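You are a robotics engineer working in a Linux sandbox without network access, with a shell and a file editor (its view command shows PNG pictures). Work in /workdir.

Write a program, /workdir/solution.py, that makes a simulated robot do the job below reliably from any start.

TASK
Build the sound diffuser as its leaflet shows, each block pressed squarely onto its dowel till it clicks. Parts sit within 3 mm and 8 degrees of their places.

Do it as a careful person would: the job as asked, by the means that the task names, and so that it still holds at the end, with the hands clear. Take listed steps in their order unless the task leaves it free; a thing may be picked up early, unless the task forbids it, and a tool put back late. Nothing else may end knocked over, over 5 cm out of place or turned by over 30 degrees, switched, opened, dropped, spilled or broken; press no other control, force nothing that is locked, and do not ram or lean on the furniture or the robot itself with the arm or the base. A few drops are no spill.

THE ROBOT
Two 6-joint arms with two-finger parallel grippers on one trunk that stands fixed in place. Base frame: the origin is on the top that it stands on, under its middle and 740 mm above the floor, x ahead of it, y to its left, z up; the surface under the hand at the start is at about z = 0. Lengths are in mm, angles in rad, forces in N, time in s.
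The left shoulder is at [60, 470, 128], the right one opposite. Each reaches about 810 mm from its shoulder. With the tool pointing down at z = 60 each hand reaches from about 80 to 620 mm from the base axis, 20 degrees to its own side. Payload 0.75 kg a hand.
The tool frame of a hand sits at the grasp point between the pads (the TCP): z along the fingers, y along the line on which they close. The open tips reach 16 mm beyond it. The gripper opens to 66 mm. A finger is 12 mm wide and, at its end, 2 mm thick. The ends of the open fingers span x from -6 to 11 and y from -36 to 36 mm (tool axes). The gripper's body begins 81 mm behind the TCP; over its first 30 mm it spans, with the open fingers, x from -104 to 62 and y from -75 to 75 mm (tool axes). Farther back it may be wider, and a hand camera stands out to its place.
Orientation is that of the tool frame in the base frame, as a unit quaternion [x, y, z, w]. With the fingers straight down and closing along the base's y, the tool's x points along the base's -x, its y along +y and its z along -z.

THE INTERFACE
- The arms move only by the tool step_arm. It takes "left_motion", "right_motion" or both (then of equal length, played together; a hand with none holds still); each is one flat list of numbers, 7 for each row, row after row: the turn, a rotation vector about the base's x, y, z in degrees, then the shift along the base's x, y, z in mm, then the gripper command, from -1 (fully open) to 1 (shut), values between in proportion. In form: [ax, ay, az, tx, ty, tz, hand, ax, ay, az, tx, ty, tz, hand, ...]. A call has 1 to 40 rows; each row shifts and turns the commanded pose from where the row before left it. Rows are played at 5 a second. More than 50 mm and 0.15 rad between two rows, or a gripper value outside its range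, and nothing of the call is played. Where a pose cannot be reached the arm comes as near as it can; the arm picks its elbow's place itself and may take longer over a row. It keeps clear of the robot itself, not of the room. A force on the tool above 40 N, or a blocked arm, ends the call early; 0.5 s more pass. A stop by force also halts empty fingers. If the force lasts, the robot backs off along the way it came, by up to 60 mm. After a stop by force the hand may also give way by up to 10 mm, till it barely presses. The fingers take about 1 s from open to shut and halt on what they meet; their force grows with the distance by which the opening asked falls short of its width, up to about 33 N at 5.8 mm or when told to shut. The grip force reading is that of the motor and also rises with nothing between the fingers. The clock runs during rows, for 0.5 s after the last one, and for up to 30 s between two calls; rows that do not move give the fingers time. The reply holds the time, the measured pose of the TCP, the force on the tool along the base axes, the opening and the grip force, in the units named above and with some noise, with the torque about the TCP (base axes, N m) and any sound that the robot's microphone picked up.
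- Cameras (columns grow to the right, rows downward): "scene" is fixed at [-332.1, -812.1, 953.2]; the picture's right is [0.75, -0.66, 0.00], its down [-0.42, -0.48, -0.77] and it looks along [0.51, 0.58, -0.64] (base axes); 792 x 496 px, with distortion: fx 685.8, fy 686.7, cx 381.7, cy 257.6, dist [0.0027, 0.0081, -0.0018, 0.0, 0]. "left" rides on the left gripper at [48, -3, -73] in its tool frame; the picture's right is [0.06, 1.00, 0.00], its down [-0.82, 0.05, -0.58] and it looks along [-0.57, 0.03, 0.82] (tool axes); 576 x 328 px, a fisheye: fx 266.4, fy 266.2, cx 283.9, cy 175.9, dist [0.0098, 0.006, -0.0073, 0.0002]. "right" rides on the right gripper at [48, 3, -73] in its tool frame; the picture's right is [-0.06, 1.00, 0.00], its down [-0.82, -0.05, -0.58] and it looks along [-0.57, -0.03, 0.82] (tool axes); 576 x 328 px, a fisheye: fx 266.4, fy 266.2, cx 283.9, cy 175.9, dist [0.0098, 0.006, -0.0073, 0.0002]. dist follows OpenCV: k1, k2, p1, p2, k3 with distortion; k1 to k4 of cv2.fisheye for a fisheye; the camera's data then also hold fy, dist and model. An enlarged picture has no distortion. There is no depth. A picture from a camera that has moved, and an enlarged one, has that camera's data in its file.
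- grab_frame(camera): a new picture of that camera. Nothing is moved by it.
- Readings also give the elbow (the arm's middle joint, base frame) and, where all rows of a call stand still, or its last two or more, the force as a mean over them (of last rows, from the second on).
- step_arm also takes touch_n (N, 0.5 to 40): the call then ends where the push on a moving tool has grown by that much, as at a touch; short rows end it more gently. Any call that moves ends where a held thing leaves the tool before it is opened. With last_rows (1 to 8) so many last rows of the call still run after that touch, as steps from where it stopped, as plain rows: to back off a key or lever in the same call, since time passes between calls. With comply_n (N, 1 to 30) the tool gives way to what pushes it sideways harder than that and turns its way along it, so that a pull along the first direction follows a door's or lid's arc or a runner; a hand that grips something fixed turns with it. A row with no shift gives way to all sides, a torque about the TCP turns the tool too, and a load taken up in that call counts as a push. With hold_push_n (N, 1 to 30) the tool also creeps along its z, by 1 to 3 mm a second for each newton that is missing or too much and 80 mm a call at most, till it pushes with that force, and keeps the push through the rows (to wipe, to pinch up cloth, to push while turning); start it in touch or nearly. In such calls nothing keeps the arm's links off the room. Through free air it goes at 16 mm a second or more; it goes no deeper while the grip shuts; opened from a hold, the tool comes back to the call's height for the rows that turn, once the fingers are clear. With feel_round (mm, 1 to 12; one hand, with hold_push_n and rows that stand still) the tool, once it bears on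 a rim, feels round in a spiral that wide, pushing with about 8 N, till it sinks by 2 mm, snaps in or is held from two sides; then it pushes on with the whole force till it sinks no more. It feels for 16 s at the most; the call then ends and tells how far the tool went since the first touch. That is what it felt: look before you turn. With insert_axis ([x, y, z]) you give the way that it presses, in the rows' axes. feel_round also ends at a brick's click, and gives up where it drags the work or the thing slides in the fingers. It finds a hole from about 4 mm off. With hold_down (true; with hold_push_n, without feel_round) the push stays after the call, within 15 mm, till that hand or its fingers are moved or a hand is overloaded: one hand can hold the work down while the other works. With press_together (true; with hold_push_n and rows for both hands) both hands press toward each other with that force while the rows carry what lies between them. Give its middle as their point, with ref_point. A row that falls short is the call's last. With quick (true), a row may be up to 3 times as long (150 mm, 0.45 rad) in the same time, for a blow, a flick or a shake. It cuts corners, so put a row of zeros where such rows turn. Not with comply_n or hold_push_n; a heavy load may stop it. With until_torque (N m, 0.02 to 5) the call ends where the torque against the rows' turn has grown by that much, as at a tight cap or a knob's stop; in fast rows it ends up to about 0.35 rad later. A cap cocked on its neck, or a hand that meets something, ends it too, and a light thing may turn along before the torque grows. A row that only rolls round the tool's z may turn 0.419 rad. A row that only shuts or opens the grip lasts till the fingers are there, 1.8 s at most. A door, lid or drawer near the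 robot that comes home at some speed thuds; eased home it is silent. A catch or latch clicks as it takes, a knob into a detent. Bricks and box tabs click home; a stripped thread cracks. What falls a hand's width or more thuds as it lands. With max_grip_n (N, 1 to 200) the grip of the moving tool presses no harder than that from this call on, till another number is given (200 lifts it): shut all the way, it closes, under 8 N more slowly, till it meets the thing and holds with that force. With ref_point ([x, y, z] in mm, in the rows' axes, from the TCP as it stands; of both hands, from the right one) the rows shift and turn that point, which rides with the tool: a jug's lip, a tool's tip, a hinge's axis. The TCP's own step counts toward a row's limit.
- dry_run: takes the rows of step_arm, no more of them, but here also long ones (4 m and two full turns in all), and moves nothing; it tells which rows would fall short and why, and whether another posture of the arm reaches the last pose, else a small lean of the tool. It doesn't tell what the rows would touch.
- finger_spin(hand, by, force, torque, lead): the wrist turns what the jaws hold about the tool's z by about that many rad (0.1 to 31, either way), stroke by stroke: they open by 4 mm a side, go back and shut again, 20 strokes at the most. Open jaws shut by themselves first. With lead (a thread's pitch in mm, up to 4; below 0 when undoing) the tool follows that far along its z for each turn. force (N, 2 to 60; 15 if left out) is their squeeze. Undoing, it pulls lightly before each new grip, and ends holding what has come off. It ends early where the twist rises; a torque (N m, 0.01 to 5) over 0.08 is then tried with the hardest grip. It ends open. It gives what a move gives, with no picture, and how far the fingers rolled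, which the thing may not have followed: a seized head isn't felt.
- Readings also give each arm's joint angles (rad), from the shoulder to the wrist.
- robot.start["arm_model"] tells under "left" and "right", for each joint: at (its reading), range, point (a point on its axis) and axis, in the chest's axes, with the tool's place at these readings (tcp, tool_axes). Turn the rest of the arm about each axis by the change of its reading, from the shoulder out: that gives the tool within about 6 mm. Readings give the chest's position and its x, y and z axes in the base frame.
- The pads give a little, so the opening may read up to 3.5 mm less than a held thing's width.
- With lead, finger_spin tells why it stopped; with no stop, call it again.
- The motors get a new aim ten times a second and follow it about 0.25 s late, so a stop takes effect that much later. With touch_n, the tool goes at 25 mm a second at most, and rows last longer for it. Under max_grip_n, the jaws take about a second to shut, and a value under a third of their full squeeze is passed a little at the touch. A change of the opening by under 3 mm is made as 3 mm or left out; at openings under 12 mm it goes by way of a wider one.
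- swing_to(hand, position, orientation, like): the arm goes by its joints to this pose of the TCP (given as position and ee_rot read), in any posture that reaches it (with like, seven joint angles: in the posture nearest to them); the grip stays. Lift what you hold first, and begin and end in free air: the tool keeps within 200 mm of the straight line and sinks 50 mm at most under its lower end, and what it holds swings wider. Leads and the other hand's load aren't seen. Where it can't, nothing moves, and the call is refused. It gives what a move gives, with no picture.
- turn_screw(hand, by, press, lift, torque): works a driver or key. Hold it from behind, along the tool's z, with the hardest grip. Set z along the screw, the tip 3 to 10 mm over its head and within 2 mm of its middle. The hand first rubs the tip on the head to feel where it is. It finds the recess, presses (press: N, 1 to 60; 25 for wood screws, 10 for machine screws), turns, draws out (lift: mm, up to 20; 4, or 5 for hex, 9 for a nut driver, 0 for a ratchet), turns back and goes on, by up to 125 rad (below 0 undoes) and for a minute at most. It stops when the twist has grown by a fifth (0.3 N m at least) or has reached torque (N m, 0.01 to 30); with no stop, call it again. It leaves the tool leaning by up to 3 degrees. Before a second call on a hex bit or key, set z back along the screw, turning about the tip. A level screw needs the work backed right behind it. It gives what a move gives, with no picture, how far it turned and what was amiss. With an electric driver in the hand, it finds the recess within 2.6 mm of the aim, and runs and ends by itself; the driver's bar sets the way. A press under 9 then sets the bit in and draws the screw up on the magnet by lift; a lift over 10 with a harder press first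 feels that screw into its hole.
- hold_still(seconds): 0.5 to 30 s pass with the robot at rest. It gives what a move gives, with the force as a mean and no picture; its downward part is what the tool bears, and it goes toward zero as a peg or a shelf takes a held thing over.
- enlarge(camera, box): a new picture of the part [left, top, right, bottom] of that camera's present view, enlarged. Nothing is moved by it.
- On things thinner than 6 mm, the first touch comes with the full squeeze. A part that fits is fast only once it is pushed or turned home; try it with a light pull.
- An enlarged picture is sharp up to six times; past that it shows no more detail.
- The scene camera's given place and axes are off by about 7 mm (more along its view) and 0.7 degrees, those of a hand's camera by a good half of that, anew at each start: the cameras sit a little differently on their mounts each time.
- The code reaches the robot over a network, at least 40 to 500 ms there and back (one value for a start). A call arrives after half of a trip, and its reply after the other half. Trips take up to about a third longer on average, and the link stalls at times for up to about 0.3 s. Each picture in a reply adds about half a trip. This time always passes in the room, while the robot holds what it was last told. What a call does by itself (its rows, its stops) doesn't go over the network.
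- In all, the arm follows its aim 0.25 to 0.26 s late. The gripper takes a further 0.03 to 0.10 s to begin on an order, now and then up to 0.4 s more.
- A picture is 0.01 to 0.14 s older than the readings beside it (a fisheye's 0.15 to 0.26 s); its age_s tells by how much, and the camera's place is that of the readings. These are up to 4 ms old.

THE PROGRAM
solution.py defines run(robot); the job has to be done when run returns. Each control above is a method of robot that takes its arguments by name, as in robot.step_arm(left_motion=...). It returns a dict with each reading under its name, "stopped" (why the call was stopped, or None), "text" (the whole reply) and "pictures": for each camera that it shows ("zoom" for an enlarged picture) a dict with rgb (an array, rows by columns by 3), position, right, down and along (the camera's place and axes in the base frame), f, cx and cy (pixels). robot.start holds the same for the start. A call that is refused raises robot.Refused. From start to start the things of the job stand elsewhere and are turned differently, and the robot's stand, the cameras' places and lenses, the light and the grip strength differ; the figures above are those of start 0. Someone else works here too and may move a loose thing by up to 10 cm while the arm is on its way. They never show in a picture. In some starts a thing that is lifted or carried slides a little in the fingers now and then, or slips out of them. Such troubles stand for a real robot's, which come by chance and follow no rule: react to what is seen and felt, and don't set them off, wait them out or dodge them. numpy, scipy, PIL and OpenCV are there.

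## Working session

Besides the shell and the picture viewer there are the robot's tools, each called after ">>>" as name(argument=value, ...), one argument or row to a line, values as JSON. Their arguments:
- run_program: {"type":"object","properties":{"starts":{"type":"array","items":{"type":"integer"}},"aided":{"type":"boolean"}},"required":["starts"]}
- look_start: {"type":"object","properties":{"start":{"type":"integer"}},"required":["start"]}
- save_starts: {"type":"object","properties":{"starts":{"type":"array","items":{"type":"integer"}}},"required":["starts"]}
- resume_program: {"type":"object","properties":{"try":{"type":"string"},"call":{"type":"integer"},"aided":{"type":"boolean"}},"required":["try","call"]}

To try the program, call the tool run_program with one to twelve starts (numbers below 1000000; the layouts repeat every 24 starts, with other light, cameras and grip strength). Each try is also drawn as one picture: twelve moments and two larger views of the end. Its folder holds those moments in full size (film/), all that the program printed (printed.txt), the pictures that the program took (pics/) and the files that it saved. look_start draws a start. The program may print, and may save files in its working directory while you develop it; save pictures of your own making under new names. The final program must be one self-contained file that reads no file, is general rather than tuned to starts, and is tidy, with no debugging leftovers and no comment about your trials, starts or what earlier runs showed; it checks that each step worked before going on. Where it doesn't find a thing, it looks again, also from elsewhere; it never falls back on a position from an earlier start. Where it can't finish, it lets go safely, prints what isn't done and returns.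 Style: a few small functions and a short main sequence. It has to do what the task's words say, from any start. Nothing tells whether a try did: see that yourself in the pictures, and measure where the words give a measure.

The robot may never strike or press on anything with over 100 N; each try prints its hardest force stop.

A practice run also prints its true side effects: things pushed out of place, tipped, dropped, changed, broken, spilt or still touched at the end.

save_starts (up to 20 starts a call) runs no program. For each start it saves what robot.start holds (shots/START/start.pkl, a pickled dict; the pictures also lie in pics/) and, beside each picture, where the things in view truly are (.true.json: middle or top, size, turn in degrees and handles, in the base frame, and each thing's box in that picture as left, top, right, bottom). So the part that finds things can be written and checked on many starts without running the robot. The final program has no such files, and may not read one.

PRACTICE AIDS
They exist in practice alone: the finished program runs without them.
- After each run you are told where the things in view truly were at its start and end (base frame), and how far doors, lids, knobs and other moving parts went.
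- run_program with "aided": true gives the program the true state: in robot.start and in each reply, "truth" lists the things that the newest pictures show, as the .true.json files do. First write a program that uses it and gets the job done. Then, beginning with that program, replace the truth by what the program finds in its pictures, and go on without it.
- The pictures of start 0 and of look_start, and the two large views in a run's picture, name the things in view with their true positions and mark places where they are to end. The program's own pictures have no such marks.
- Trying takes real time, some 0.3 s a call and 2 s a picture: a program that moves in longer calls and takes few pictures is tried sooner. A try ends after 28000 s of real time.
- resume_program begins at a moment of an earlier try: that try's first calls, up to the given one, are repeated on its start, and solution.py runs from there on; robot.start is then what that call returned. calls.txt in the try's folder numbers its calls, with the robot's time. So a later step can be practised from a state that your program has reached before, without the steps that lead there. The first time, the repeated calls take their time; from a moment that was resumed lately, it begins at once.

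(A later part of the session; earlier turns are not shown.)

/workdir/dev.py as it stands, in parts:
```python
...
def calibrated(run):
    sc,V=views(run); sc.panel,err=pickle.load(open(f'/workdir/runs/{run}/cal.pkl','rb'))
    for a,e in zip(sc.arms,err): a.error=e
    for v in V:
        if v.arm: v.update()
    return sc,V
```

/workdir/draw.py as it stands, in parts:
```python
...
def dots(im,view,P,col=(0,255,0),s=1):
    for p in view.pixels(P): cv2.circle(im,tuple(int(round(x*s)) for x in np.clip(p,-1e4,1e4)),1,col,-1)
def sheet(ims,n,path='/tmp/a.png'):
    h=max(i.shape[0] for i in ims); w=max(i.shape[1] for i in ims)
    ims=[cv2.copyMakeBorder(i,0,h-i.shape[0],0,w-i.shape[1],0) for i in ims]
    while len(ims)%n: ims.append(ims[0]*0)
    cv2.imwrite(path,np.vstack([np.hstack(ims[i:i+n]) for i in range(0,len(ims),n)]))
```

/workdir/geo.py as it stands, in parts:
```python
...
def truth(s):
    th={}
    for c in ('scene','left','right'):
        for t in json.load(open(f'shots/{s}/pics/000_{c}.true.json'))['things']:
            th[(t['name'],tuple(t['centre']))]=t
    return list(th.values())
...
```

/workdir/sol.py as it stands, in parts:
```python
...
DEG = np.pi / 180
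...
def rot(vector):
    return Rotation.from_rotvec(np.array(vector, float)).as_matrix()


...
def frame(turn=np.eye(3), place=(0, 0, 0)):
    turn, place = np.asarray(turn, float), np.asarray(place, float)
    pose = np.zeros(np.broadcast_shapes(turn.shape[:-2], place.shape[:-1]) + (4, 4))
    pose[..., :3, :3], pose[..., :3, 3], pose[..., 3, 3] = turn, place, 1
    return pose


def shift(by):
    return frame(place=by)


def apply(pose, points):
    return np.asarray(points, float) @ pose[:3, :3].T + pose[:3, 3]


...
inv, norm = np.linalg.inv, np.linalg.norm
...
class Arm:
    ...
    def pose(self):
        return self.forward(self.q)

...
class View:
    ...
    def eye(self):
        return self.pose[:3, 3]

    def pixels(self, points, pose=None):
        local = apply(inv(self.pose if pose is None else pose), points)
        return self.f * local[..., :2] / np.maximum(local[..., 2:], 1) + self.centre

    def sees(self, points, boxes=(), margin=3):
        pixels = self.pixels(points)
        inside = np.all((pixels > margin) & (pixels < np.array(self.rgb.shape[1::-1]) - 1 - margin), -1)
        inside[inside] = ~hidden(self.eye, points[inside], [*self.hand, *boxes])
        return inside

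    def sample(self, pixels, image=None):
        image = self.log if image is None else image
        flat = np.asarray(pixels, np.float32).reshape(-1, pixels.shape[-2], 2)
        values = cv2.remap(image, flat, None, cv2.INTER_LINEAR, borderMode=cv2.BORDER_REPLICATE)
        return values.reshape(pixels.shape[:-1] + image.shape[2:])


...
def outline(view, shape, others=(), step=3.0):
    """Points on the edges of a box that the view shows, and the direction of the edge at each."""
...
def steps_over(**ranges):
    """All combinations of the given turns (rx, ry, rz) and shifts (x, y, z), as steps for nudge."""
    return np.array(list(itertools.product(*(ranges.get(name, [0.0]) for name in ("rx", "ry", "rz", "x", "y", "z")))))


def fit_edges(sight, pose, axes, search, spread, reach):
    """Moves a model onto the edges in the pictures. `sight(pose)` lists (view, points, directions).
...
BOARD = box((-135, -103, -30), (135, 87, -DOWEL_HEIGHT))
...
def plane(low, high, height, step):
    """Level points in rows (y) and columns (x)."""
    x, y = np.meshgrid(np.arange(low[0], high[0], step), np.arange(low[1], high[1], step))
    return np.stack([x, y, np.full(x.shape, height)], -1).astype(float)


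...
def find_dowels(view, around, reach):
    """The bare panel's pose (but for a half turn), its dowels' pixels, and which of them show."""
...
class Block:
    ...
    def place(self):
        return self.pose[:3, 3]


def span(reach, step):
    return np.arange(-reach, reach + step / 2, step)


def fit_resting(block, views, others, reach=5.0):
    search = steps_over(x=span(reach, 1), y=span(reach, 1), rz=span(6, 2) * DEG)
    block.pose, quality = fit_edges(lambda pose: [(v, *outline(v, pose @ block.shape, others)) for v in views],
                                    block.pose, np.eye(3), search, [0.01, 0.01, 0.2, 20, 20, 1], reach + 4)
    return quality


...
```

>>> run_program(
  starts=[3,4,9,12,15,17,18,21,23,10],
)

```text
start 3: the program ran to its end; ended at 118 s after 61 calls; force stops 0; side effects: none; picture: runs/013_start3/film.png
truly, at the start (base frame, mm): diffuser panel middle [375.0, -80.0, 25.0], turned -90.0 degrees; red diffuser block middle [483.0, 221.0, 31.0], turned -10.0 degrees; yellow diffuser block middle [367.0, -388.0, 34.0], turned -64.0 degrees; black diffuser block middle [405.0, 240.0, 31.0], turned 21.0 degrees; white diffuser block middle [227.0, 58.0, 24.0], turned -3.0 degrees; teal diffuser block middle [379.0, -260.0, 31.0], turned 70.0 degrees; white diffuser block middle [460.0, 357.0, 20.0], turned 102.0 degrees; black diffuser block middle [495.0, -301.0, 31.0], turned 46.0 degrees; teal diffuser block middle [315.0, 300.0, 31.0], turned -168.0 degrees; red diffuser block middle [475.0, -365.0, 54.0], turned -98.0 degrees; yellow diffuser block middle [514.0, -202.0, 34.0], turned 147.0 degrees; teal diffuser block middle [408.0, -489.0, 31.0], turned -92.0 degrees; white diffuser block middle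 [231.0, 234.0, 24.0], turned 98.0 degrees; yellow diffuser block middle [315.0, -285.0, 34.0], turned -97.0 degrees; black diffuser block middle [475.0, 125.0, 64.0], turned -81.0 degrees; red diffuser block middle [395.0, 152.0, 31.0], turned 34.0 degrees
truly, at the end (base frame, mm): diffuser panel middle [375.0, -80.0, 25.0], turned -90.0 degrees; red diffuser block middle [483.0, 221.0, 31.0], turned -10.0 degrees; yellow diffuser block middle [367.0, -388.0, 34.0], turned -64.0 degrees; black diffuser block middle [405.0, 240.0, 31.0], turned 21.0 degrees; white diffuser block middle [227.0, 58.0, 24.0], turned -3.0 degrees; teal diffuser block middle [379.0, -260.0, 31.0], turned 70.0 degrees; white diffuser block middle [460.0, 357.0, 20.0], turned 102.0 degrees; black diffuser block middle [495.0, -301.0, 31.0], turned 46.0 degrees; teal diffuser block middle [315.0, 300.0, 31.0], turned -168.0 degrees; red diffuser block middle [475.0, -365.0, 54.0], turned -98.0 degrees; yellow diffuser block middle [514.0, -202.0, 34.0], turned 147.0 degrees; teal diffuser block middle [408.0, -489.0, 31.0], turned -92.0 degrees; white diffuser block middle [231.0, 234.0, 24.0], turned 98.0 degrees; yellow diffuser block middle [315.0, -285.0, 34.0], turned -97.0 degrees; black diffuser block middle [475.0, 125.0, 64.0], turned -81.0 degrees; red diffuser block middle [395.0, 152.0, 31.0], turned 34.0 degrees

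start 4: the program ran to its end; ended at 152 s after 63 calls; force stops 0; side effects: none; picture: runs/013_start4/film.png
truly, at the start (base frame, mm): diffuser panel middle [420.0, 90.0, 23.0], turned 93.0 degrees; red diffuser block middle [431.0, 360.0, 54.0], turned -99.0 degrees; yellow diffuser block middle [466.0, -360.0, 30.0], turned 93.0 degrees; black diffuser block middle [425.0, 474.0, 31.0], turned 72.0 degrees; white diffuser block middle [183.0, 254.0, 24.0], turned 118.0 degrees; teal diffuser block middle [286.0, -260.0, 31.0], turned 165.0 degrees; white diffuser block middle [247.0, 464.0, 24.0], turned -41.0 degrees; black diffuser block middle [424.0, -99.0, 31.0], turned -7.0 degrees; teal diffuser block middle [367.0, 404.0, 31.0], turned 70.0 degrees; red diffuser block middle [441.0, -210.0, 54.0], turned -97.0 degrees; yellow diffuser block middle [363.0, -291.0, 34.0], turned -81.0 degrees; teal diffuser block middle [442.0, -290.0, 44.0], turned -86.0 degrees; white diffuser block middle [280.0, 277.0, 24.0], turned -125.0 degrees; yellow diffuser block middle [280.0, -133.0, 34.0], turned -96.0 degrees; black diffuser block middle [453.0, 297.0, 31.0], turned -7.0 degrees; red diffuser block middle [365.0, 314.0, 31.0], turned 48.0 degrees
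truly, at the end (base frame, mm): diffuser panel middle [420.0, 90.0, 23.0], turned 93.0 degrees; red diffuser block middle [431.0, 360.0, 54.0], turned -99.0 degrees; yellow diffuser block middle [466.0, -360.0, 30.0], turned 93.0 degrees; black diffuser block middle [425.0, 474.0, 31.0], turned 72.0 degrees; white diffuser block middle [183.0, 254.0, 24.0], turned 118.0 degrees; teal diffuser block middle [286.0, -260.0, 31.0], turned 165.0 degrees; white diffuser block middle [247.0, 464.0, 24.0], turned -41.0 degrees; black diffuser block middle [424.0, -99.0, 31.0], turned -7.0 degrees; teal diffuser block middle [367.0, 404.0, 31.0], turned 70.0 degrees; red diffuser block middle [441.0, -210.0, 54.0], turned -97.0 degrees; yellow diffuser block middle [363.0, -291.0, 34.0], turned -81.0 degrees; teal diffuser block middle [442.0, -290.0, 44.0], turned -86.0 degrees; white diffuser block middle [280.0, 277.0, 24.0], turned -125.0 degrees; yellow diffuser block middle [280.0, -133.0, 34.0], turned -96.0 degrees; black diffuser block middle [453.0, 297.0, 31.0], turned -7.0 degrees; red diffuser block middle [365.0, 314.0, 31.0], turned 48.0 degrees

start 9: the program crashed; ended at 35 s after 14 calls; force stops 0; side effects: none; picture: runs/013_start9/film.png
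truly, at the start (base frame, mm): diffuser panel middle [362.0, -11.0, 25.0], turned 171.0 degrees; red diffuser block middle [499.0, 410.0, 27.0], turned 90.0 degrees; yellow diffuser block middle [316.0, -387.0, 34.0], turned -162.0 degrees; black diffuser block middle [382.0, 370.0, 31.0], turned 96.0 degrees; white diffuser block middle [315.0, 175.0, 24.0], turned -94.0 degrees; teal diffuser block middle [383.0, -199.0, 31.0], turned 71.0 degrees; white diffuser block middle [473.0, 263.0, 24.0], turned -60.0 degrees; black diffuser block middle [508.0, -325.0, 31.0], turned -15.0 degrees; teal diffuser block middle [275.0, 334.0, 31.0], turned -28.0 degrees; red diffuser block middle [392.0, -319.0, 31.0], turned 16.0 degrees; yellow diffuser block middle [414.0, -413.0, 34.0], turned 72.0 degrees; teal diffuser block middle [501.0, -426.0, 31.0], turned -6.0 degrees; white diffuser block middle [246.0, 168.0, 24.0], turned 173.0 degrees; yellow diffuser block middle [315.0, -235.0, 34.0], turned -97.0 degrees; black diffuser block middle [475.0, 175.0, 64.0], turned -81.0 degrees; red diffuser block middle [394.0, 230.0, 31.0], turned 153.0 degrees
truly, at the end (base frame, mm): diffuser panel middle [362.0, -11.0, 25.0], turned 171.0 degrees; red diffuser block middle [499.0, 410.0, 27.0], turned 90.0 degrees; yellow diffuser block middle [316.0, -387.0, 34.0], turned -162.0 degrees; black diffuser block middle [382.0, 370.0, 31.0], turned 96.0 degrees; white diffuser block middle [315.0, 175.0, 24.0], turned -94.0 degrees; teal diffuser block middle [383.0, -199.0, 31.0], turned 71.0 degrees; white diffuser block middle [473.0, 263.0, 24.0], turned -60.0 degrees; black diffuser block middle [508.0, -325.0, 31.0], turned -15.0 degrees; teal diffuser block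 middle [275.0, 334.0, 31.0], turned -28.0 degrees; red diffuser block middle [392.0, -319.0, 31.0], turned 16.0 degrees; yellow diffuser block middle [414.0, -413.0, 34.0], turned 72.0 degrees; teal diffuser block middle [501.0, -426.0, 31.0], turned -6.0 degrees; white diffuser block middle [246.0, 168.0, 24.0], turned 173.0 degrees; yellow diffuser block middle [315.0, -235.0, 34.0], turned -97.0 degrees; black diffuser block middle [475.0, 175.0, 64.0], turned -81.0 degrees; red diffuser block middle [394.0, 230.0, 31.0], turned 153.0 degrees
Traceback (most recent call last):
  File "solution.py", line 6, in run
    use(sc,arm); learn_arm(sc,arm,S); overview(sc,arm)
                 ~~~~~~~~~^^^^^^^^^^
  File "/workdir/sol.py", line 741, in learn_arm
    travel(scene, arm, posture)
    ~~~~~~^^^^^^^^^^^^^^^^^^^^^
  File "/workdir/sol.py", line 660, in travel
    raise Trouble("no free way for the %s arm" % arm.side)
sol.Trouble: no free way for the right arm

start 12: the program crashed; ended at 95 s after 40 calls; force stops 0; side effects: none; picture: runs/013_start12/film.png
truly, at the start (base frame, mm): diffuser panel middle [375.0, 20.0, 25.0], turned -90.0 degrees; red diffuser block middle [512.0, 376.0, 31.0], turned -8.0 degrees; yellow diffuser block middle [315.0, -311.0, 34.0], turned 107.0 degrees; black diffuser block middle [367.0, 239.0, 31.0], turned 82.0 degrees; white diffuser block middle [244.0, 197.0, 24.0], turned 20.0 degrees; teal diffuser block middle [434.0, -163.0, 31.0], turned -17.0 degrees; white diffuser block middle [279.0, 383.0, 24.0], turned 122.0 degrees; black diffuser block middle [508.0, -185.0, 31.0], turned 15.0 degrees; teal diffuser block middle [433.0, 203.0, 31.0], turned 162.0 degrees; red diffuser block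 middle [475.0, -350.0, 31.0], turned -84.0 degrees; yellow diffuser block middle [442.0, -238.0, 34.0], turned 91.0 degrees; teal diffuser block middle [313.0, -388.0, 31.0], turned -107.0 degrees; white diffuser block middle [246.0, 263.0, 24.0], turned 4.0 degrees; yellow diffuser block middle [335.0, -191.0, 34.0], turned 22.0 degrees; black diffuser block middle [499.0, 197.0, 31.0], turned 47.0 degrees; red diffuser block middle [390.0, 389.0, 31.0], turned 155.0 degrees
truly, at the end (base frame, mm): diffuser panel middle [375.0, 20.0, 25.0], turned -90.0 degrees; red diffuser block middle [512.0, 376.0, 31.0], turned -8.0 degrees; yellow diffuser block middle [315.0, -311.0, 34.0], turned 107.0 degrees; black diffuser block middle [367.0, 239.0, 31.0], turned 82.0 degrees; white diffuser block middle [244.0, 197.0, 24.0], turned 20.0 degrees; teal diffuser block middle [434.0, -163.0, 31.0], turned -17.0 degrees; white diffuser block middle [279.0, 383.0, 24.0], turned 122.0 degrees; black diffuser block middle [508.0, -185.0, 31.0], turned 15.0 degrees; teal diffuser block middle [433.0, 203.0, 31.0], turned 162.0 degrees; red diffuser block middle [475.0, -350.0, 31.0], turned -84.0 degrees; yellow diffuser block middle [442.0, -238.0, 34.0], turned 91.0 degrees; teal diffuser block middle [313.0, -388.0, 31.0], turned -107.0 degrees; white diffuser block middle [246.0, 263.0, 24.0], turned 4.0 degrees; yellow diffuser block middle [335.0, -191.0, 34.0], turned 22.0 degrees; black diffuser block middle [499.0, 197.0, 31.0], turned 47.0 degrees; red diffuser block middle [390.0, 389.0, 31.0], turned 155.0 degrees
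Traceback (most recent call last):
  File "solution.py", line 6, in run
    use(sc,arm); learn_arm(sc,arm,S); overview(sc,arm)
                 ~~~~~~~~~^^^^^^^^^^
  File "/workdir/sol.py", line 741, in learn_arm
    travel(scene, arm, posture)
    ~~~~~~^^^^^^^^^^^^^^^^^^^^^
  File "/workdir/sol.py", line 660, in travel
    raise Trouble("no free way for the %s arm" % arm.side)
sol.Trouble: no free way for the left arm

start 15: the program ran to its end; ended at 135 s after 63 calls; force stops 0; side effects: none; picture: runs/013_start15/film.png
truly, at the start (base frame, mm): diffuser panel middle [432.0, -103.0, 25.0], turned 90.0 degrees; red diffuser block middle [483.0, 195.0, 54.0], turned -101.0 degrees; yellow diffuser block middle [354.0, -496.0, 34.0], turned -166.0 degrees; black diffuser block middle [484.0, 275.0, 64.0], turned -90.0 degrees; white diffuser block middle [321.0, 119.0, 24.0], turned -95.0 degrees; teal diffuser block middle [315.0, -370.0, 31.0], turned 53.0 degrees; white diffuser block middle [380.0, 281.0, 24.0], turned 152.0 degrees; black diffuser block middle [491.0, -328.0, 31.0], turned -106.0 degrees; teal diffuser block middle [369.0, 181.0, 31.0], turned 171.0 degrees; red diffuser block middle [391.0, -385.0, 31.0], turned 6.0 degrees; yellow diffuser block middle [465.0, -470.0, 34.0], turned 118.0 degrees; teal diffuser block middle [286.0, -458.0, 31.0], turned -110.0 degrees; white diffuser block middle [244.0, 189.0, 24.0], turned 153.0 degrees; yellow diffuser block middle [313.0, -291.0, 34.0], turned -98.0 degrees; black diffuser block middle [503.0, 344.0, 28.0], turned 86.0 degrees; red diffuser block middle [401.0, 117.0, 54.0], turned -87.0 degrees
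truly, at the end (base frame, mm): diffuser panel middle [432.0, -103.0, 25.0], turned 90.0 degrees; red diffuser block middle [483.0, 195.0, 54.0], turned -101.0 degrees; yellow diffuser block middle [354.0, -496.0, 34.0], turned -166.0 degrees; black diffuser block middle [484.0, 275.0, 64.0], turned -90.0 degrees; white diffuser block middle [321.0, 119.0, 24.0], turned -95.0 degrees; teal diffuser block middle [315.0, -370.0, 31.0], turned 53.0 degrees; white diffuser block middle [380.0, 281.0, 24.0], turned 152.0 degrees; black diffuser block middle [491.0, -328.0, 31.0], turned -106.0 degrees; teal diffuser block middle [369.0, 181.0, 31.0], turned 171.0 degrees; red diffuser block middle [391.0, -385.0, 31.0], turned 6.0 degrees; yellow diffuser block middle [465.0, -470.0, 34.0], turned 118.0 degrees; teal diffuser block middle [286.0, -458.0, 31.0], turned -110.0 degrees; white diffuser block middle [244.0, 189.0, 24.0], turned 153.0 degrees; yellow diffuser block middle [313.0, -291.0, 34.0], turned -98.0 degrees; black diffuser block middle [503.0, 344.0, 28.0], turned 86.0 degrees; red diffuser block middle [401.0, 117.0, 54.0], turned -87.0 degrees

start 17: the program ran to its end; ended at 141 s after 66 calls; force stops 0; side effects: none; picture: runs/013_start17/film.png
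truly, at the start (base frame, mm): diffuser panel middle [375.0, -80.0, 25.0], turned -90.0 degrees; red diffuser block middle [496.0, 196.0, 31.0], turned 8.0 degrees; yellow diffuser block middle [447.0, -444.0, 34.0], turned 178.0 degrees; black diffuser block middle [499.0, 328.0, 31.0], turned 51.0 degrees; white diffuser block middle [263.0, 139.0, 24.0], turned 1.0 degrees; teal diffuser block middle [442.0, -280.0, 31.0], turned 42.0 degrees; white diffuser block middle [404.0, 217.0, 24.0], turned -140.0 degrees; black diffuser block middle [510.0, -77.0, 31.0], turned -12.0 degrees; teal diffuser block middle [305.0, 330.0, 31.0], turned 116.0 degrees; red diffuser block middle [484.0, -377.0, 31.0], turned -65.0 degrees; yellow diffuser block middle [318.0, -418.0, 34.0], turned -136.0 degrees; teal diffuser block middle [330.0, -490.0, 31.0], turned -46.0 degrees; white diffuser block middle [281.0, 231.0, 24.0], turned 144.0 degrees; yellow diffuser block middle [344.0, -262.0, 34.0], turned 176.0 degrees; black diffuser block middle [479.0, 104.0, 31.0], turned 75.0 degrees; red diffuser block middle [385.0, 99.0, 31.0], turned -13.0 degrees
truly, at the end (base frame, mm): diffuser panel middle [375.0, -80.0, 25.0], turned -90.0 degrees; red diffuser block middle [496.0, 196.0, 31.0], turned 8.0 degrees; yellow diffuser block middle [447.0, -444.0, 34.0], turned 178.0 degrees; black diffuser block middle [499.0, 328.0, 31.0], turned 51.0 degrees; white diffuser block middle [263.0, 139.0, 24.0], turned 1.0 degrees; teal diffuser block middle [442.0, -280.0, 31.0], turned 42.0 degrees; white diffuser block middle [404.0, 217.0, 24.0], turned -140.0 degrees; black diffuser block middle [510.0, -77.0, 31.0], turned -12.0 degrees; teal diffuser block middle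 [305.0, 330.0, 31.0], turned 116.0 degrees; red diffuser block middle [484.0, -377.0, 31.0], turned -65.0 degrees; yellow diffuser block middle [318.0, -418.0, 34.0], turned -136.0 degrees; teal diffuser block middle [330.0, -490.0, 31.0], turned -46.0 degrees; white diffuser block middle [281.0, 231.0, 24.0], turned 144.0 degrees; yellow diffuser block middle [344.0, -262.0, 34.0], turned 176.0 degrees; black diffuser block middle [479.0, 104.0, 31.0], turned 75.0 degrees; red diffuser block middle [385.0, 99.0, 31.0], turned -13.0 degrees

start 18: the program ran to its end; ended at 127 s after 62 calls; force stops 0; side effects: none; picture: runs/013_start18/film.png
truly, at the start (base frame, mm): diffuser panel middle [355.0, -80.0, 25.0], turned 129.0 degrees; red diffuser block middle [514.0, 207.0, 31.0], turned -14.0 degrees; yellow diffuser block middle [400.0, -397.0, 34.0], turned -12.0 degrees; black diffuser block middle [455.0, 314.0, 31.0], turned 141.0 degrees; white diffuser block middle [320.0, 122.0, 24.0], turned -95.0 degrees; teal diffuser block middle [396.0, -288.0, 44.0], turned -100.0 degrees; white diffuser block middle [339.0, 279.0, 24.0], turned 101.0 degrees; black diffuser block middle [494.0, -338.0, 31.0], turned -55.0 degrees; teal diffuser block middle [336.0, 205.0, 31.0], turned -20.0 degrees; red diffuser block middle [321.0, -355.0, 31.0], turned -155.0 degrees; yellow diffuser block middle [307.0, -440.0, 34.0], turned -25.0 degrees; teal diffuser block middle [446.0, -483.0, 31.0], turned -94.0 degrees; white diffuser block middle [237.0, 166.0, 24.0], turned -54.0 degrees; yellow diffuser block middle [316.0, -288.0, 34.0], turned -98.0 degrees; black diffuser block middle [480.0, 121.0, 64.0], turned -82.0 degrees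; red diffuser block middle [235.0, 251.0, 31.0], turned 111.0 degrees
truly, at the end (base frame, mm): diffuser panel middle [355.0, -80.0, 25.0], turned 129.0 degrees; red diffuser block middle [514.0, 207.0, 31.0], turned -14.0 degrees; yellow diffuser block middle [400.0, -397.0, 34.0], turned -12.0 degrees; black diffuser block middle [455.0, 314.0, 31.0], turned 141.0 degrees; white diffuser block middle [320.0, 122.0, 24.0], turned -95.0 degrees; teal diffuser block middle [396.0, -288.0, 44.0], turned -100.0 degrees; white diffuser block middle [339.0, 279.0, 24.0], turned 101.0 degrees; black diffuser block middle [494.0, -338.0, 31.0], turned -55.0 degrees; teal diffuser block middle [336.0, 205.0, 31.0], turned -20.0 degrees; red diffuser block middle [321.0, -355.0, 31.0], turned -155.0 degrees; yellow diffuser block middle [307.0, -440.0, 34.0], turned -25.0 degrees; teal diffuser block middle [446.0, -483.0, 31.0], turned -94.0 degrees; white diffuser block middle [237.0, 166.0, 24.0], turned -54.0 degrees; yellow diffuser block middle [316.0, -288.0, 34.0], turned -98.0 degrees; black diffuser block middle [480.0, 121.0, 64.0], turned -82.0 degrees; red diffuser block middle [235.0, 251.0, 31.0], turned 111.0 degrees

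start 21: the program ran to its end; ended at 122 s after 62 calls; force stops 0; side effects: none; picture: runs/013_start21/film.png
truly, at the start (base frame, mm): diffuser panel middle [367.0, 19.0, 25.0], turned -89.0 degrees; red diffuser block middle [381.0, 323.0, 31.0], turned -4.0 degrees; yellow diffuser block middle [498.0, 35.0, 34.0], turned -1.0 degrees; black diffuser block middle [289.0, 395.0, 31.0], turned 120.0 degrees; white diffuser block middle [290.0, 223.0, 24.0], turned 5.0 degrees; teal diffuser block middle [319.0, -308.0, 31.0], turned 147.0 degrees; white diffuser block middle [384.0, 384.0, 24.0], turned -82.0 degrees; black diffuser block middle [401.0, -216.0, 31.0], turned -144.0 degrees; teal diffuser block middle [449.0, 373.0, 31.0], turned 7.0 degrees; red diffuser block middle [497.0, -298.0, 31.0], turned -64.0 degrees; yellow diffuser block middle [505.0, -197.0, 34.0], turned 26.0 degrees; teal diffuser block middle [458.0, -385.0, 31.0], turned -85.0 degrees; white diffuser block middle [299.0, 319.0, 24.0], turned 69.0 degrees; yellow diffuser block middle [324.0, -188.0, 34.0], turned 123.0 degrees; black diffuser block middle [486.0, 210.0, 31.0], turned -21.0 degrees; red diffuser block middle [363.0, 217.0, 31.0], turned 38.0 degrees
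truly, at the end (base frame, mm): diffuser panel middle [367.0, 19.0, 25.0], turned -89.0 degrees; red diffuser block middle [381.0, 323.0, 31.0], turned -4.0 degrees; yellow diffuser block middle [498.0, 35.0, 34.0], turned -1.0 degrees; black diffuser block middle [289.0, 395.0, 31.0], turned 120.0 degrees; white diffuser block middle [290.0, 223.0, 24.0], turned 5.0 degrees; teal diffuser block middle [319.0, -308.0, 31.0], turned 147.0 degrees; white diffuser block middle [384.0, 384.0, 24.0], turned -82.0 degrees; black diffuser block middle [401.0, -216.0, 31.0], turned -144.0 degrees; teal diffuser block middle [449.0, 373.0, 31.0], turned 7.0 degrees; red diffuser block middle [497.0, -298.0, 31.0], turned -64.0 degrees; yellow diffuser block middle [505.0, -197.0, 34.0], turned 26.0 degrees; teal diffuser block middle [458.0, -385.0, 31.0], turned -85.0 degrees; white diffuser block middle [299.0, 319.0, 24.0], turned 69.0 degrees; yellow diffuser block middle [324.0, -188.0, 34.0], turned 123.0 degrees; black diffuser block middle [486.0, 210.0, 31.0], turned -21.0 degrees; red diffuser block middle [363.0, 217.0, 31.0], turned 38.0 degrees

start 23: the program ran to its end; ended at 126 s after 63 calls; force stops 0; side effects: none; picture: runs/013_start23/film.png
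truly, at the start (base frame, mm): diffuser panel middle [375.0, 20.0, 25.0], turned -90.0 degrees; red diffuser block middle [512.0, 105.0, 31.0], turned 8.0 degrees; yellow diffuser block middle [463.0, -261.0, 34.0], turned -50.0 degrees; black diffuser block middle [422.0, 306.0, 31.0], turned -81.0 degrees; white diffuser block middle [237.0, 239.0, 24.0], turned 36.0 degrees; teal diffuser block middle [364.0, -280.0, 31.0], turned 140.0 degrees; white diffuser block middle [421.0, 424.0, 24.0], turned 8.0 degrees; black diffuser block middle [503.0, -181.0, 31.0], turned -27.0 degrees; teal diffuser block middle [323.0, 413.0, 31.0], turned 90.0 degrees; red diffuser block middle [348.0, -412.0, 30.0], turned -90.0 degrees; yellow diffuser block middle [280.0, -338.0, 34.0], turned 158.0 degrees; teal diffuser block middle [475.0, -345.0, 44.0], turned -87.0 degrees; white diffuser block middle [235.0, 156.0, 24.0], turned -55.0 degrees; yellow diffuser block middle [328.0, -165.0, 34.0], turned 151.0 degrees; black diffuser block middle [504.0, 310.0, 31.0], turned 3.0 degrees; red diffuser block middle [506.0, 215.0, 31.0], turned 21.0 degrees
truly, at the end (base frame, mm): diffuser panel middle [375.0, 20.0, 25.0], turned -90.0 degrees; red diffuser block middle [512.0, 105.0, 31.0], turned 8.0 degrees; yellow diffuser block middle [463.0, -261.0, 34.0], turned -50.0 degrees; black diffuser block middle [422.0, 306.0, 31.0], turned -81.0 degrees; white diffuser block middle [237.0, 239.0, 24.0], turned 36.0 degrees; teal diffuser block middle [364.0, -280.0, 31.0], turned 140.0 degrees; white diffuser block middle [421.0, 424.0, 24.0], turned 8.0 degrees; black diffuser block middle [503.0, -181.0, 31.0], turned -27.0 degrees; teal diffuser block middle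 [323.0, 413.0, 31.0], turned 90.0 degrees; red diffuser block middle [348.0, -412.0, 30.0], turned -90.0 degrees; yellow diffuser block middle [280.0, -338.0, 34.0], turned 158.0 degrees; teal diffuser block middle [475.0, -345.0, 44.0], turned -87.0 degrees; white diffuser block middle [235.0, 156.0, 24.0], turned -55.0 degrees; yellow diffuser block middle [328.0, -165.0, 34.0], turned 151.0 degrees; black diffuser block middle [504.0, 310.0, 31.0], turned 3.0 degrees; red diffuser block middle [506.0, 215.0, 31.0], turned 21.0 degrees

start 10: the program ran to its end; ended at 151 s after 63 calls; force stops 0; side effects: none; picture: runs/013_start10/film.png
truly, at the start (base frame, mm): diffuser panel middle [362.0, 65.0, 25.0], turned 11.0 degrees; red diffuser block middle [459.0, 378.0, 31.0], turned -57.0 degrees; yellow diffuser block middle [370.0, -199.0, 34.0], turned 180.0 degrees; black diffuser block middle [443.0, 497.0, 31.0], turned 110.0 degrees; white diffuser block middle [201.0, 392.0, 24.0], turned 177.0 degrees; teal diffuser block middle [288.0, -248.0, 31.0], turned 152.0 degrees; white diffuser block middle [338.0, 488.0, 24.0], turned -97.0 degrees; black diffuser block middle [437.0, -124.0, 64.0], turned -87.0 degrees; teal diffuser block middle [358.0, 373.0, 31.0], turned -105.0 degrees; red diffuser block middle [459.0, -266.0, 31.0], turned 20.0 degrees; yellow diffuser block middle [387.0, -267.0, 34.0], turned 110.0 degrees; teal diffuser block middle [265.0, -315.0, 31.0], turned -144.0 degrees; white diffuser block middle [229.0, 308.0, 24.0], turned -21.0 degrees; yellow diffuser block middle [290.0, -176.0, 34.0], turned 92.0 degrees; black diffuser block middle [431.0, 286.0, 64.0], turned -80.0 degrees; red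 diffuser block middle [347.0, 234.0, 31.0], turned -1.0 degrees
truly, at the end (base frame, mm): diffuser panel middle [362.0, 65.0, 25.0], turned 11.0 degrees; red diffuser block middle [459.0, 378.0, 31.0], turned -57.0 degrees; yellow diffuser block middle [370.0, -199.0, 34.0], turned 180.0 degrees; black diffuser block middle [443.0, 497.0, 31.0], turned 110.0 degrees; white diffuser block middle [201.0, 392.0, 24.0], turned 177.0 degrees; teal diffuser block middle [288.0, -248.0, 31.0], turned 152.0 degrees; white diffuser block middle [338.0, 488.0, 24.0], turned -97.0 degrees; black diffuser block middle [437.0, -124.0, 64.0], turned -87.0 degrees; teal diffuser block middle [358.0, 373.0, 31.0], turned -105.0 degrees; red diffuser block middle [459.0, -266.0, 31.0], turned 20.0 degrees; yellow diffuser block middle [387.0, -267.0, 34.0], turned 110.0 degrees; teal diffuser block middle [265.0, -315.0, 31.0], turned -144.0 degrees; white diffuser block middle [229.0, 308.0, 24.0], turned -21.0 degrees; yellow diffuser block middle [290.0, -176.0, 34.0], turned 92.0 degrees; black diffuser block middle [431.0, 286.0, 64.0], turned -80.0 degrees; red diffuser block middle [347.0, 234.0, 31.0], turned -1.0 degrees
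```

```bash
cd /workdir
cat >> dev.py <<'E'
SURVEYS=['013_start%d'%s for s in (3,4,10,15,17,18,21,23)]+['008_start1']
def true_blocks(s):
    import geo,sol
    out=[]
    for t in geo.truth(s%24):
        if 'block' in t['name']:
            R=sol.rot(sol.Z*t['yaw']*sol.DEG)
            if t['tilt']>45: R=R@sol.rot(sol.Y*np.pi/2)
            out.append(sol.Block(t['name'].split()[0],sol.frame(R,t['centre']),True))
    return out
def survey(run):
    sc,V=calibrated(run); n=5 if run[:3]=='008' else 6
    return sc,[[v for v in V if v.arm is a][-n:] for a in sc.arms],V
E
cat > p1.py <<'E'
import sys; sys.path.insert(0,'/workdir')
from sol import *; import dev,draw,geo
np.set_printoptions(suppress=True,linewidth=220,precision=2)
for run in dev.SURVEYS:
    sc,O,V=dev.survey(run); s=int(run.split('start')[1]); B=dev.true_blocks(s)
    cols={}; offs=[[],[]]; Q=[]
    for b in B:
        k=int(b.place[1]>0); p0=b.place.copy()
        Q.append(fit_resting(b,O[k],[o.solid for o in B if o is not b],12)); offs[k].append(b.place-p0)
    for b in B:
        k=int(b.place[1]>0); up=np.abs(b.pose[2,:3]).argmax()
        g=plane((-.7,-.7),(.8,.8),0,.35).reshape(-1,3); pts=np.zeros_like(g); pts[:,[i for i in range(3) if i!=up]]=g[:,:2]; pts[:,up]=np.sign(b.pose[2,up])*1.05
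        pts=apply(b.solid,pts)
        for v in O[k]:
            ok=v.sees(pts,[o.solid for o in B if o is not b])
            if ok.sum()>5: cols.setdefault(b.colour,[]).append(np.median(v.sample(v.pixels(pts[ok])),0))
    print(run,'off',np.median(offs[0],0),np.median(offs[1],0),'q',np.sort(Q)[:4],np.median(Q))
    f=lambda c:np.c_[c.mean(1),c[:,0]-c[:,1],c[:,1]-c[:,2]]
    print('  ',' '.join('%s%s%s'%(n[0],np.percentile(f(np.array(c)),5,0).round(1),np.percentile(f(np.array(c)),95,0).round(1)) for n,c in sorted(cols.items())))
E
python3 p1.py | sed 's/  */ /g'
```

```text
013_start3 off [-5.89 -4.74 -2.88] [ 2.58 -2.27 0.41] q [0.22 0.26 0.37 0.37] 0.4965163847504966
 b[ 3.8 0. -0. ][4.3 0.1 0. ] r[ 4.3 0.9 -0. ][4.6 1.1 0. ] t[ 4.2 -0.8 -0. ][ 4.8 -0.6 0. ] w[5.3 0.1 0.1][5.5 0.1 0.1] y[4.6 0.3 0.9][5. 0.3 1.1]
013_start4 off [-8.84 0.93 -1.05] [-8.92 0.49 0.76] q [0.19 0.25 0.26 0.27] 0.40270982691533497
 b[3.9 0.1 0.1][4.4 0.1 0.1] r[4.3 0.8 0.1][4.7 1. 0.1] t[ 4.5 -0.7 0.1][ 4.8 -0.5 0.1] w[5.3 0.1 0.2][5.5 0.1 0.2] y[4.4 0.3 1. ][5. 0.3 1.2]
013_start10 off [-6.1 -0.03 -0.78] [-2.31 -1.66 -2.41] q [0.22 0.24 0.24 0.26] 0.47144418687349926
 b[4. 0.1 0. ][4.3 0.2 0.1] r[4.1 0.9 0.1][4.6 1.1 0.1] t[ 4.5 -0.8 0.1][ 4.7 -0.5 0.1] w[5.1 0.1 0.2][5.5 0.2 0.2] y[4.4 0.3 0.9][4.9 0.3 1.2]
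013_start15 off [-3.41 5.52 0.83] [-6.4 10.09 -0.26] q [0.2 0.2 0.27 0.28] 0.31647112379589687
 b[3.8 0. 0.1][4.4 0.1 0.2] r[4.2 0.8 0.1][4.8 1.1 0.1] t[ 4.4 -0.7 0. ][ 4.9 -0.5 0.1] w[ 5.4 -0. 0.1][5.6 0.1 0.2] y[4.6 0.2 0.9][5.2 0.3 1.2]
013_start17 off [-2.24 -2.03 1.06] [-1.29 -1.44 0.9 ] q [0.12 0.16 0.16 0.18] 0.434286170465683
 b[ 3.8 0.1 -0. ][4.3 0.2 0.1] r[4.2 1. 0. ][4.6 1.1 0.1] t[ 4.3 -0.7 -0. ][ 4.8 -0.4 0.1] w[5.2 0.1 0.1][5.5 0.2 0.2] y[4.4 0.3 0.9][5.1 0.4 1.2]
013_start18 off [ 0.88 -0.06 2.38] [1.9 1.7 0.12] q [0.1 0.16 0.19 0.37] 0.4848989878886512
 b[ 4. 0.1 -0. ][4.5 0.1 0. ] r[ 4.1 0.8 -0. ][4.8 1.1 0. ] t[ 4.5 -0.8 -0. ][ 4.9 -0.5 0. ] w[5.3 0.1 0.1][5.5 0.1 0.1] y[4.6 0.2 0.8][5.2 0.3 1.1]
013_start21 off [-1.79 2.08 -2.49] [-2.58 3.53 -3. ] q [0.17 0.18 0.36 0.4 ] 0.48294064531174535
 b[ 3.9 0. -0. ][4.3 0.1 0. ] r[ 4.2 0.8 -0. ][4.5 1.1 0. ] t[ 4.2 -0.8 -0. ][ 4.7 -0.6 0. ] w[5.1 0. 0.1][5.4 0.1 0.1] y[4.6 0.3 0.9][5. 0.3 1.1]
013_start23 off [ 6.92 3.53 -1.84] [-0.04 3.7 -0.25] q [0.15 0.17 0.21 0.21] 0.4828238772514849
 b[ 3.9 -0. 0. ][4.4 0.1 0.1] r[4. 0.6 0. ][4.5 1.1 0.1] t[ 4.2 -0.8 -0. ][ 4.8 -0.5 0. ] w[5.3 0. 0.1][5.5 0.1 0.1] y[4.6 0.3 0.9][5. 0.3 1.1]
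008_start1 off [ 5.84 3.33 -1.31] [3.6 2.75 0.42] q [0.12 0.14 0.2 0.22] 0.41508810561736764
 b[ 3.5 -0. -0. ][4.1 0.1 0.1] r[ 3.9 0.7 -0. ][4.3 1. 0. ] t[ 4.2 -0.8 -0. ][ 4.5 -0.6 0. ] w[5. 0. 0.1][5.3 0.1 0.1] y[4.6 0.3 0.9][5. 0.3 1.1]
```

```bash
cd /workdir && cat > p2.py <<'E'
import sys; sys.path.insert(0,'/workdir')
from sol import *; import dev,draw,geo
np.set_printoptions(suppress=True,linewidth=220,precision=2)
run=sys.argv[1]; k=int(sys.argv[2])
sc,O,V=dev.survey(run); s=int(run.split('start')[1]); B=[b for b in dev.true_blocks(s) if int(b.place[1]>0)==k]
for b in B:
    p=b.place.copy(); print(b.colour,round(fit_resting(b,O[k],[o.solid for o in B if o is not b],12),2),b.place-p)
ims=[]
for v in O[k]:
    im=draw.img(v)
    for b in B: draw.dots(im,v,outline(v,b.solid,[o.solid for o in B if o is not b],6)[0])
    ims.append(im)
draw.sheet(ims,3)
print(sc.arms[k].error)
E
python3 p2.py 013_start15 1
```

```text
red 0.32 [-2.45 12.14 -1.53]
black 0.29 [-12.08   8.85  -0.15]
white 0.3 [-11.97  10.17   0.16]
white 0.27 [-9.95 12.39 -1.77]
teal 0.29 [-2.94 10.   -0.14]
white 0.32 [-9.87 10.62  0.42]
black 0.2 [11.38  0.27 -0.95]
red 0.28 [-0.86 10.   -0.37]
[-0.01 -0.01  0.01 -0.04  0.07  0.04  0.02 -0.   -0.01 -0.01 -0.01  0.    0.    0.01 -0.    4.81 -0.32  1.27]
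```

View /tmp/a.png

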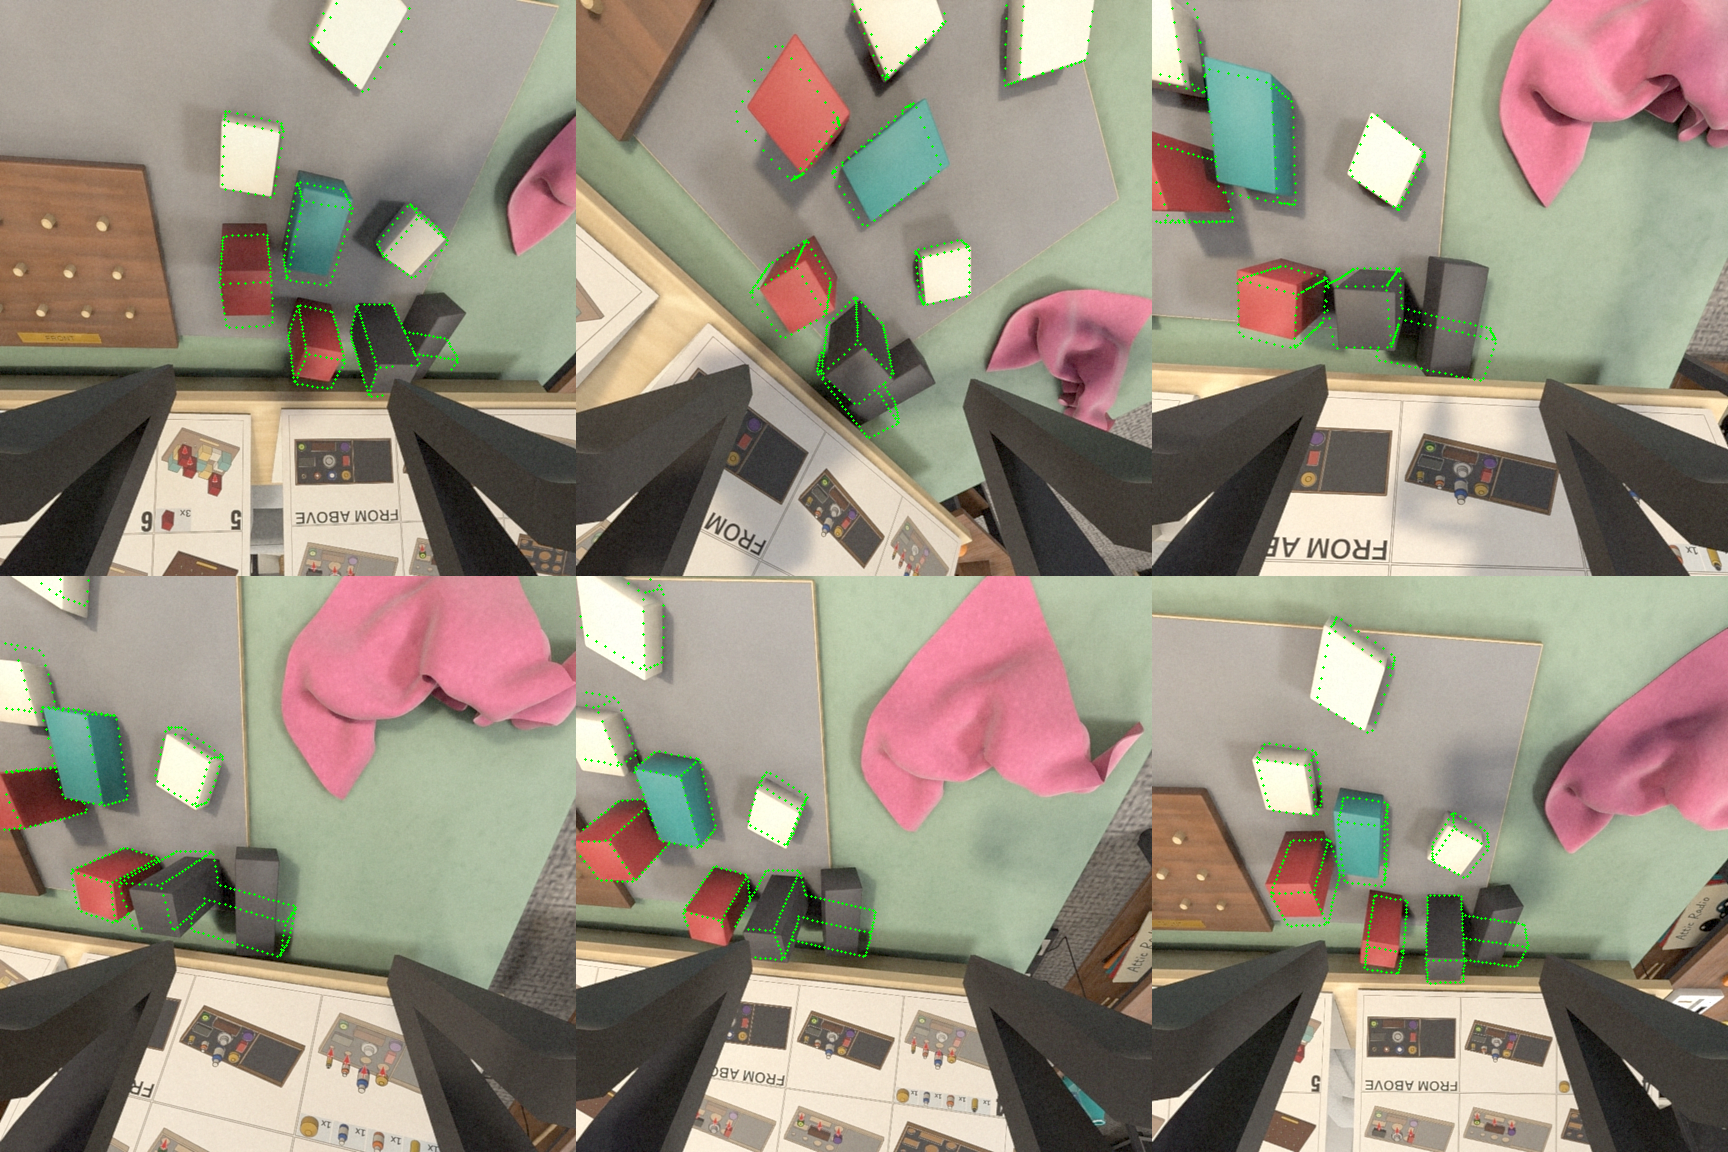

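```bash
cd /workdir && cat > p3.py <<'E'
import sys; sys.path.insert(0,'/workdir')
from sol import *; import dev,draw,geo,pickle
np.set_printoptions(suppress=True,linewidth=220,precision=2)
PROTO={'red':(.92,.05),'teal':(-.68,.05),'yellow':(.3,1.05),'white':(.08,.12),'black':(.08,.05)}
def match(b,views):
    pts=apply(b.solid,np.random.default_rng(0).uniform(-.8,.8,(200,3))); r=[]
    for v in views:
        ok=v.sees(pts)
        if ok.any():
            c=v.sample(v.pixels(pts[ok])); d=np.hypot(c[:,0]-c[:,1]-PROTO[b.colour][0],c[:,1]-c[:,2]-PROTO[b.colour][1])
            r+=list((d<.3)&((c.mean(1)<4.5)|(b.colour!='black')))
    return np.mean(r) if r else 0
out={}
for run in dev.SURVEYS:
    sc,O,V=dev.survey(run); s=int(run.split('start')[1]); B=dev.true_blocks(s); T=[t for t in geo.truth(s) if 'block' in t['name']]
    for b,t in zip(B,T):
        if t['tilt']>45:
            o=Block(b.colour,frame(rot(Z*np.pi/2)@b.pose[:3,:3],b.place),True); k=int(b.place[1]>0)
            if match(o,O[k])>match(b,O[k]): b.pose=o.pose
    p=[t for t in geo.truth(s) if 'panel' in t['name']][0]
    P=frame(rot(Z*p['yaw']*DEG),(*p['centre'][:2],p['foot_top_z'][1]))@shift((0,8,0))
    if s==4: P=frame(sc.panel[:3,:3] if sc.panel[:3,0]@P[:3,0]>0 else sc.panel[:3,:3]@rot(Z*np.pi),P[:3,3]*(1,1,0)+38.3*Z)
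    good=[b for b,t in zip(B,T) if t['tilt'] in (0,90)]
    solids=[b.solid for b in good]+[P@BOARD]; allb=[b.solid for b in B]
    rec=[]; Q=[]
    for k in (0,1):
        for v in O[k]:
            c=apply(v.pose,(0,-40,380))
            def sight(pose):
                M=pose@shift(-c); S=[M@x for x in solids]
                return [(v,*outline(v,x,[M@y for y in allb],4)) for x in S if norm(x[:2,3]-c[:2])<450]
            pose,q=fit_edges(sight,shift(c),np.eye(3),steps_over(x=span(16,1.5),y=span(16,1.5),z=span(4,4),rz=span(1.5,1.5)*DEG),[.03,.03,.03,20,20,20],22)
            for _ in range(3): pose,q=fit_edges(sight,pose,np.eye(3),steps_over(),[.03,.03,.03,20,20,20],5)
            M=pose@shift(-c); Q.append(q)
            rec.append((k,v.call,'block',inv(M)@v.pose,q,c))
    for v in V:
        if v.arm and not any(v in o for o in O):
            f=find_dowels(v,sc.panel[:3,3],220)
            if f:
                pn=f[0] if f[0][:3,0]@P[:3,0]>0 else f[0]@frame(rot(Z*np.pi))
                rec.append((sc.arms.index(v.arm),v.call,'dowel',P@inv(pn)@v.pose,1,P[:3,3]))
    print(run,np.array(Q),len(rec),flush=True)
    vs={v.call:v for v in V}
    out[run]=dict(P=P,B=[(b.colour,b.pose) for b in B],rec=[(k,call,kind,T,q,c,vs[call].motors,vs[call].mount) for k,call,kind,T,q,c in rec])
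pickle.dump(out,open('true_views.pkl','wb'))
E
time python3 p3.py
```

```text
013_start3 [0.54 0.55 0.5  0.55 0.54 0.53 0.41 0.36 0.34 0.41 0.49 0.43] 27
013_start4 [0.5  0.44 0.52 0.5  0.55 0.57 0.44 0.39 0.33 0.38 0.39 0.39] 30
013_start10 [0.5  0.45 0.5  0.53 0.46 0.49 0.49 0.41 0.44 0.48 0.47 0.5 ] 27
013_start15 [0.46 0.42 0.38 0.48 0.44 0.47 0.55 0.46 0.47 0.49 0.48 0.6 ] 29
013_start17 [0.54 0.59 0.46 0.59 0.56 0.54 0.4  0.33 0.26 0.3  0.31 0.38] 28
013_start18 [0.5  0.54 0.44 0.47 0.53 0.54 0.46 0.38 0.41 0.45 0.4  0.4 ] 29
013_start21 [0.51 0.47 0.37 0.44 0.54 0.55 0.48 0.45 0.44 0.49 0.5  0.45] 28
013_start23 [0.55 0.55 0.5  0.53 0.62 0.59 0.44 0.32 0.26 0.33 0.38 0.4 ] 29
008_start1 [0.46 0.53 0.47 0.55 0.51 0.35 0.34 0.4  0.33 0.4 ] 26
real	1m3.648s
user	1m12.350s
sys	0m2.440s
```

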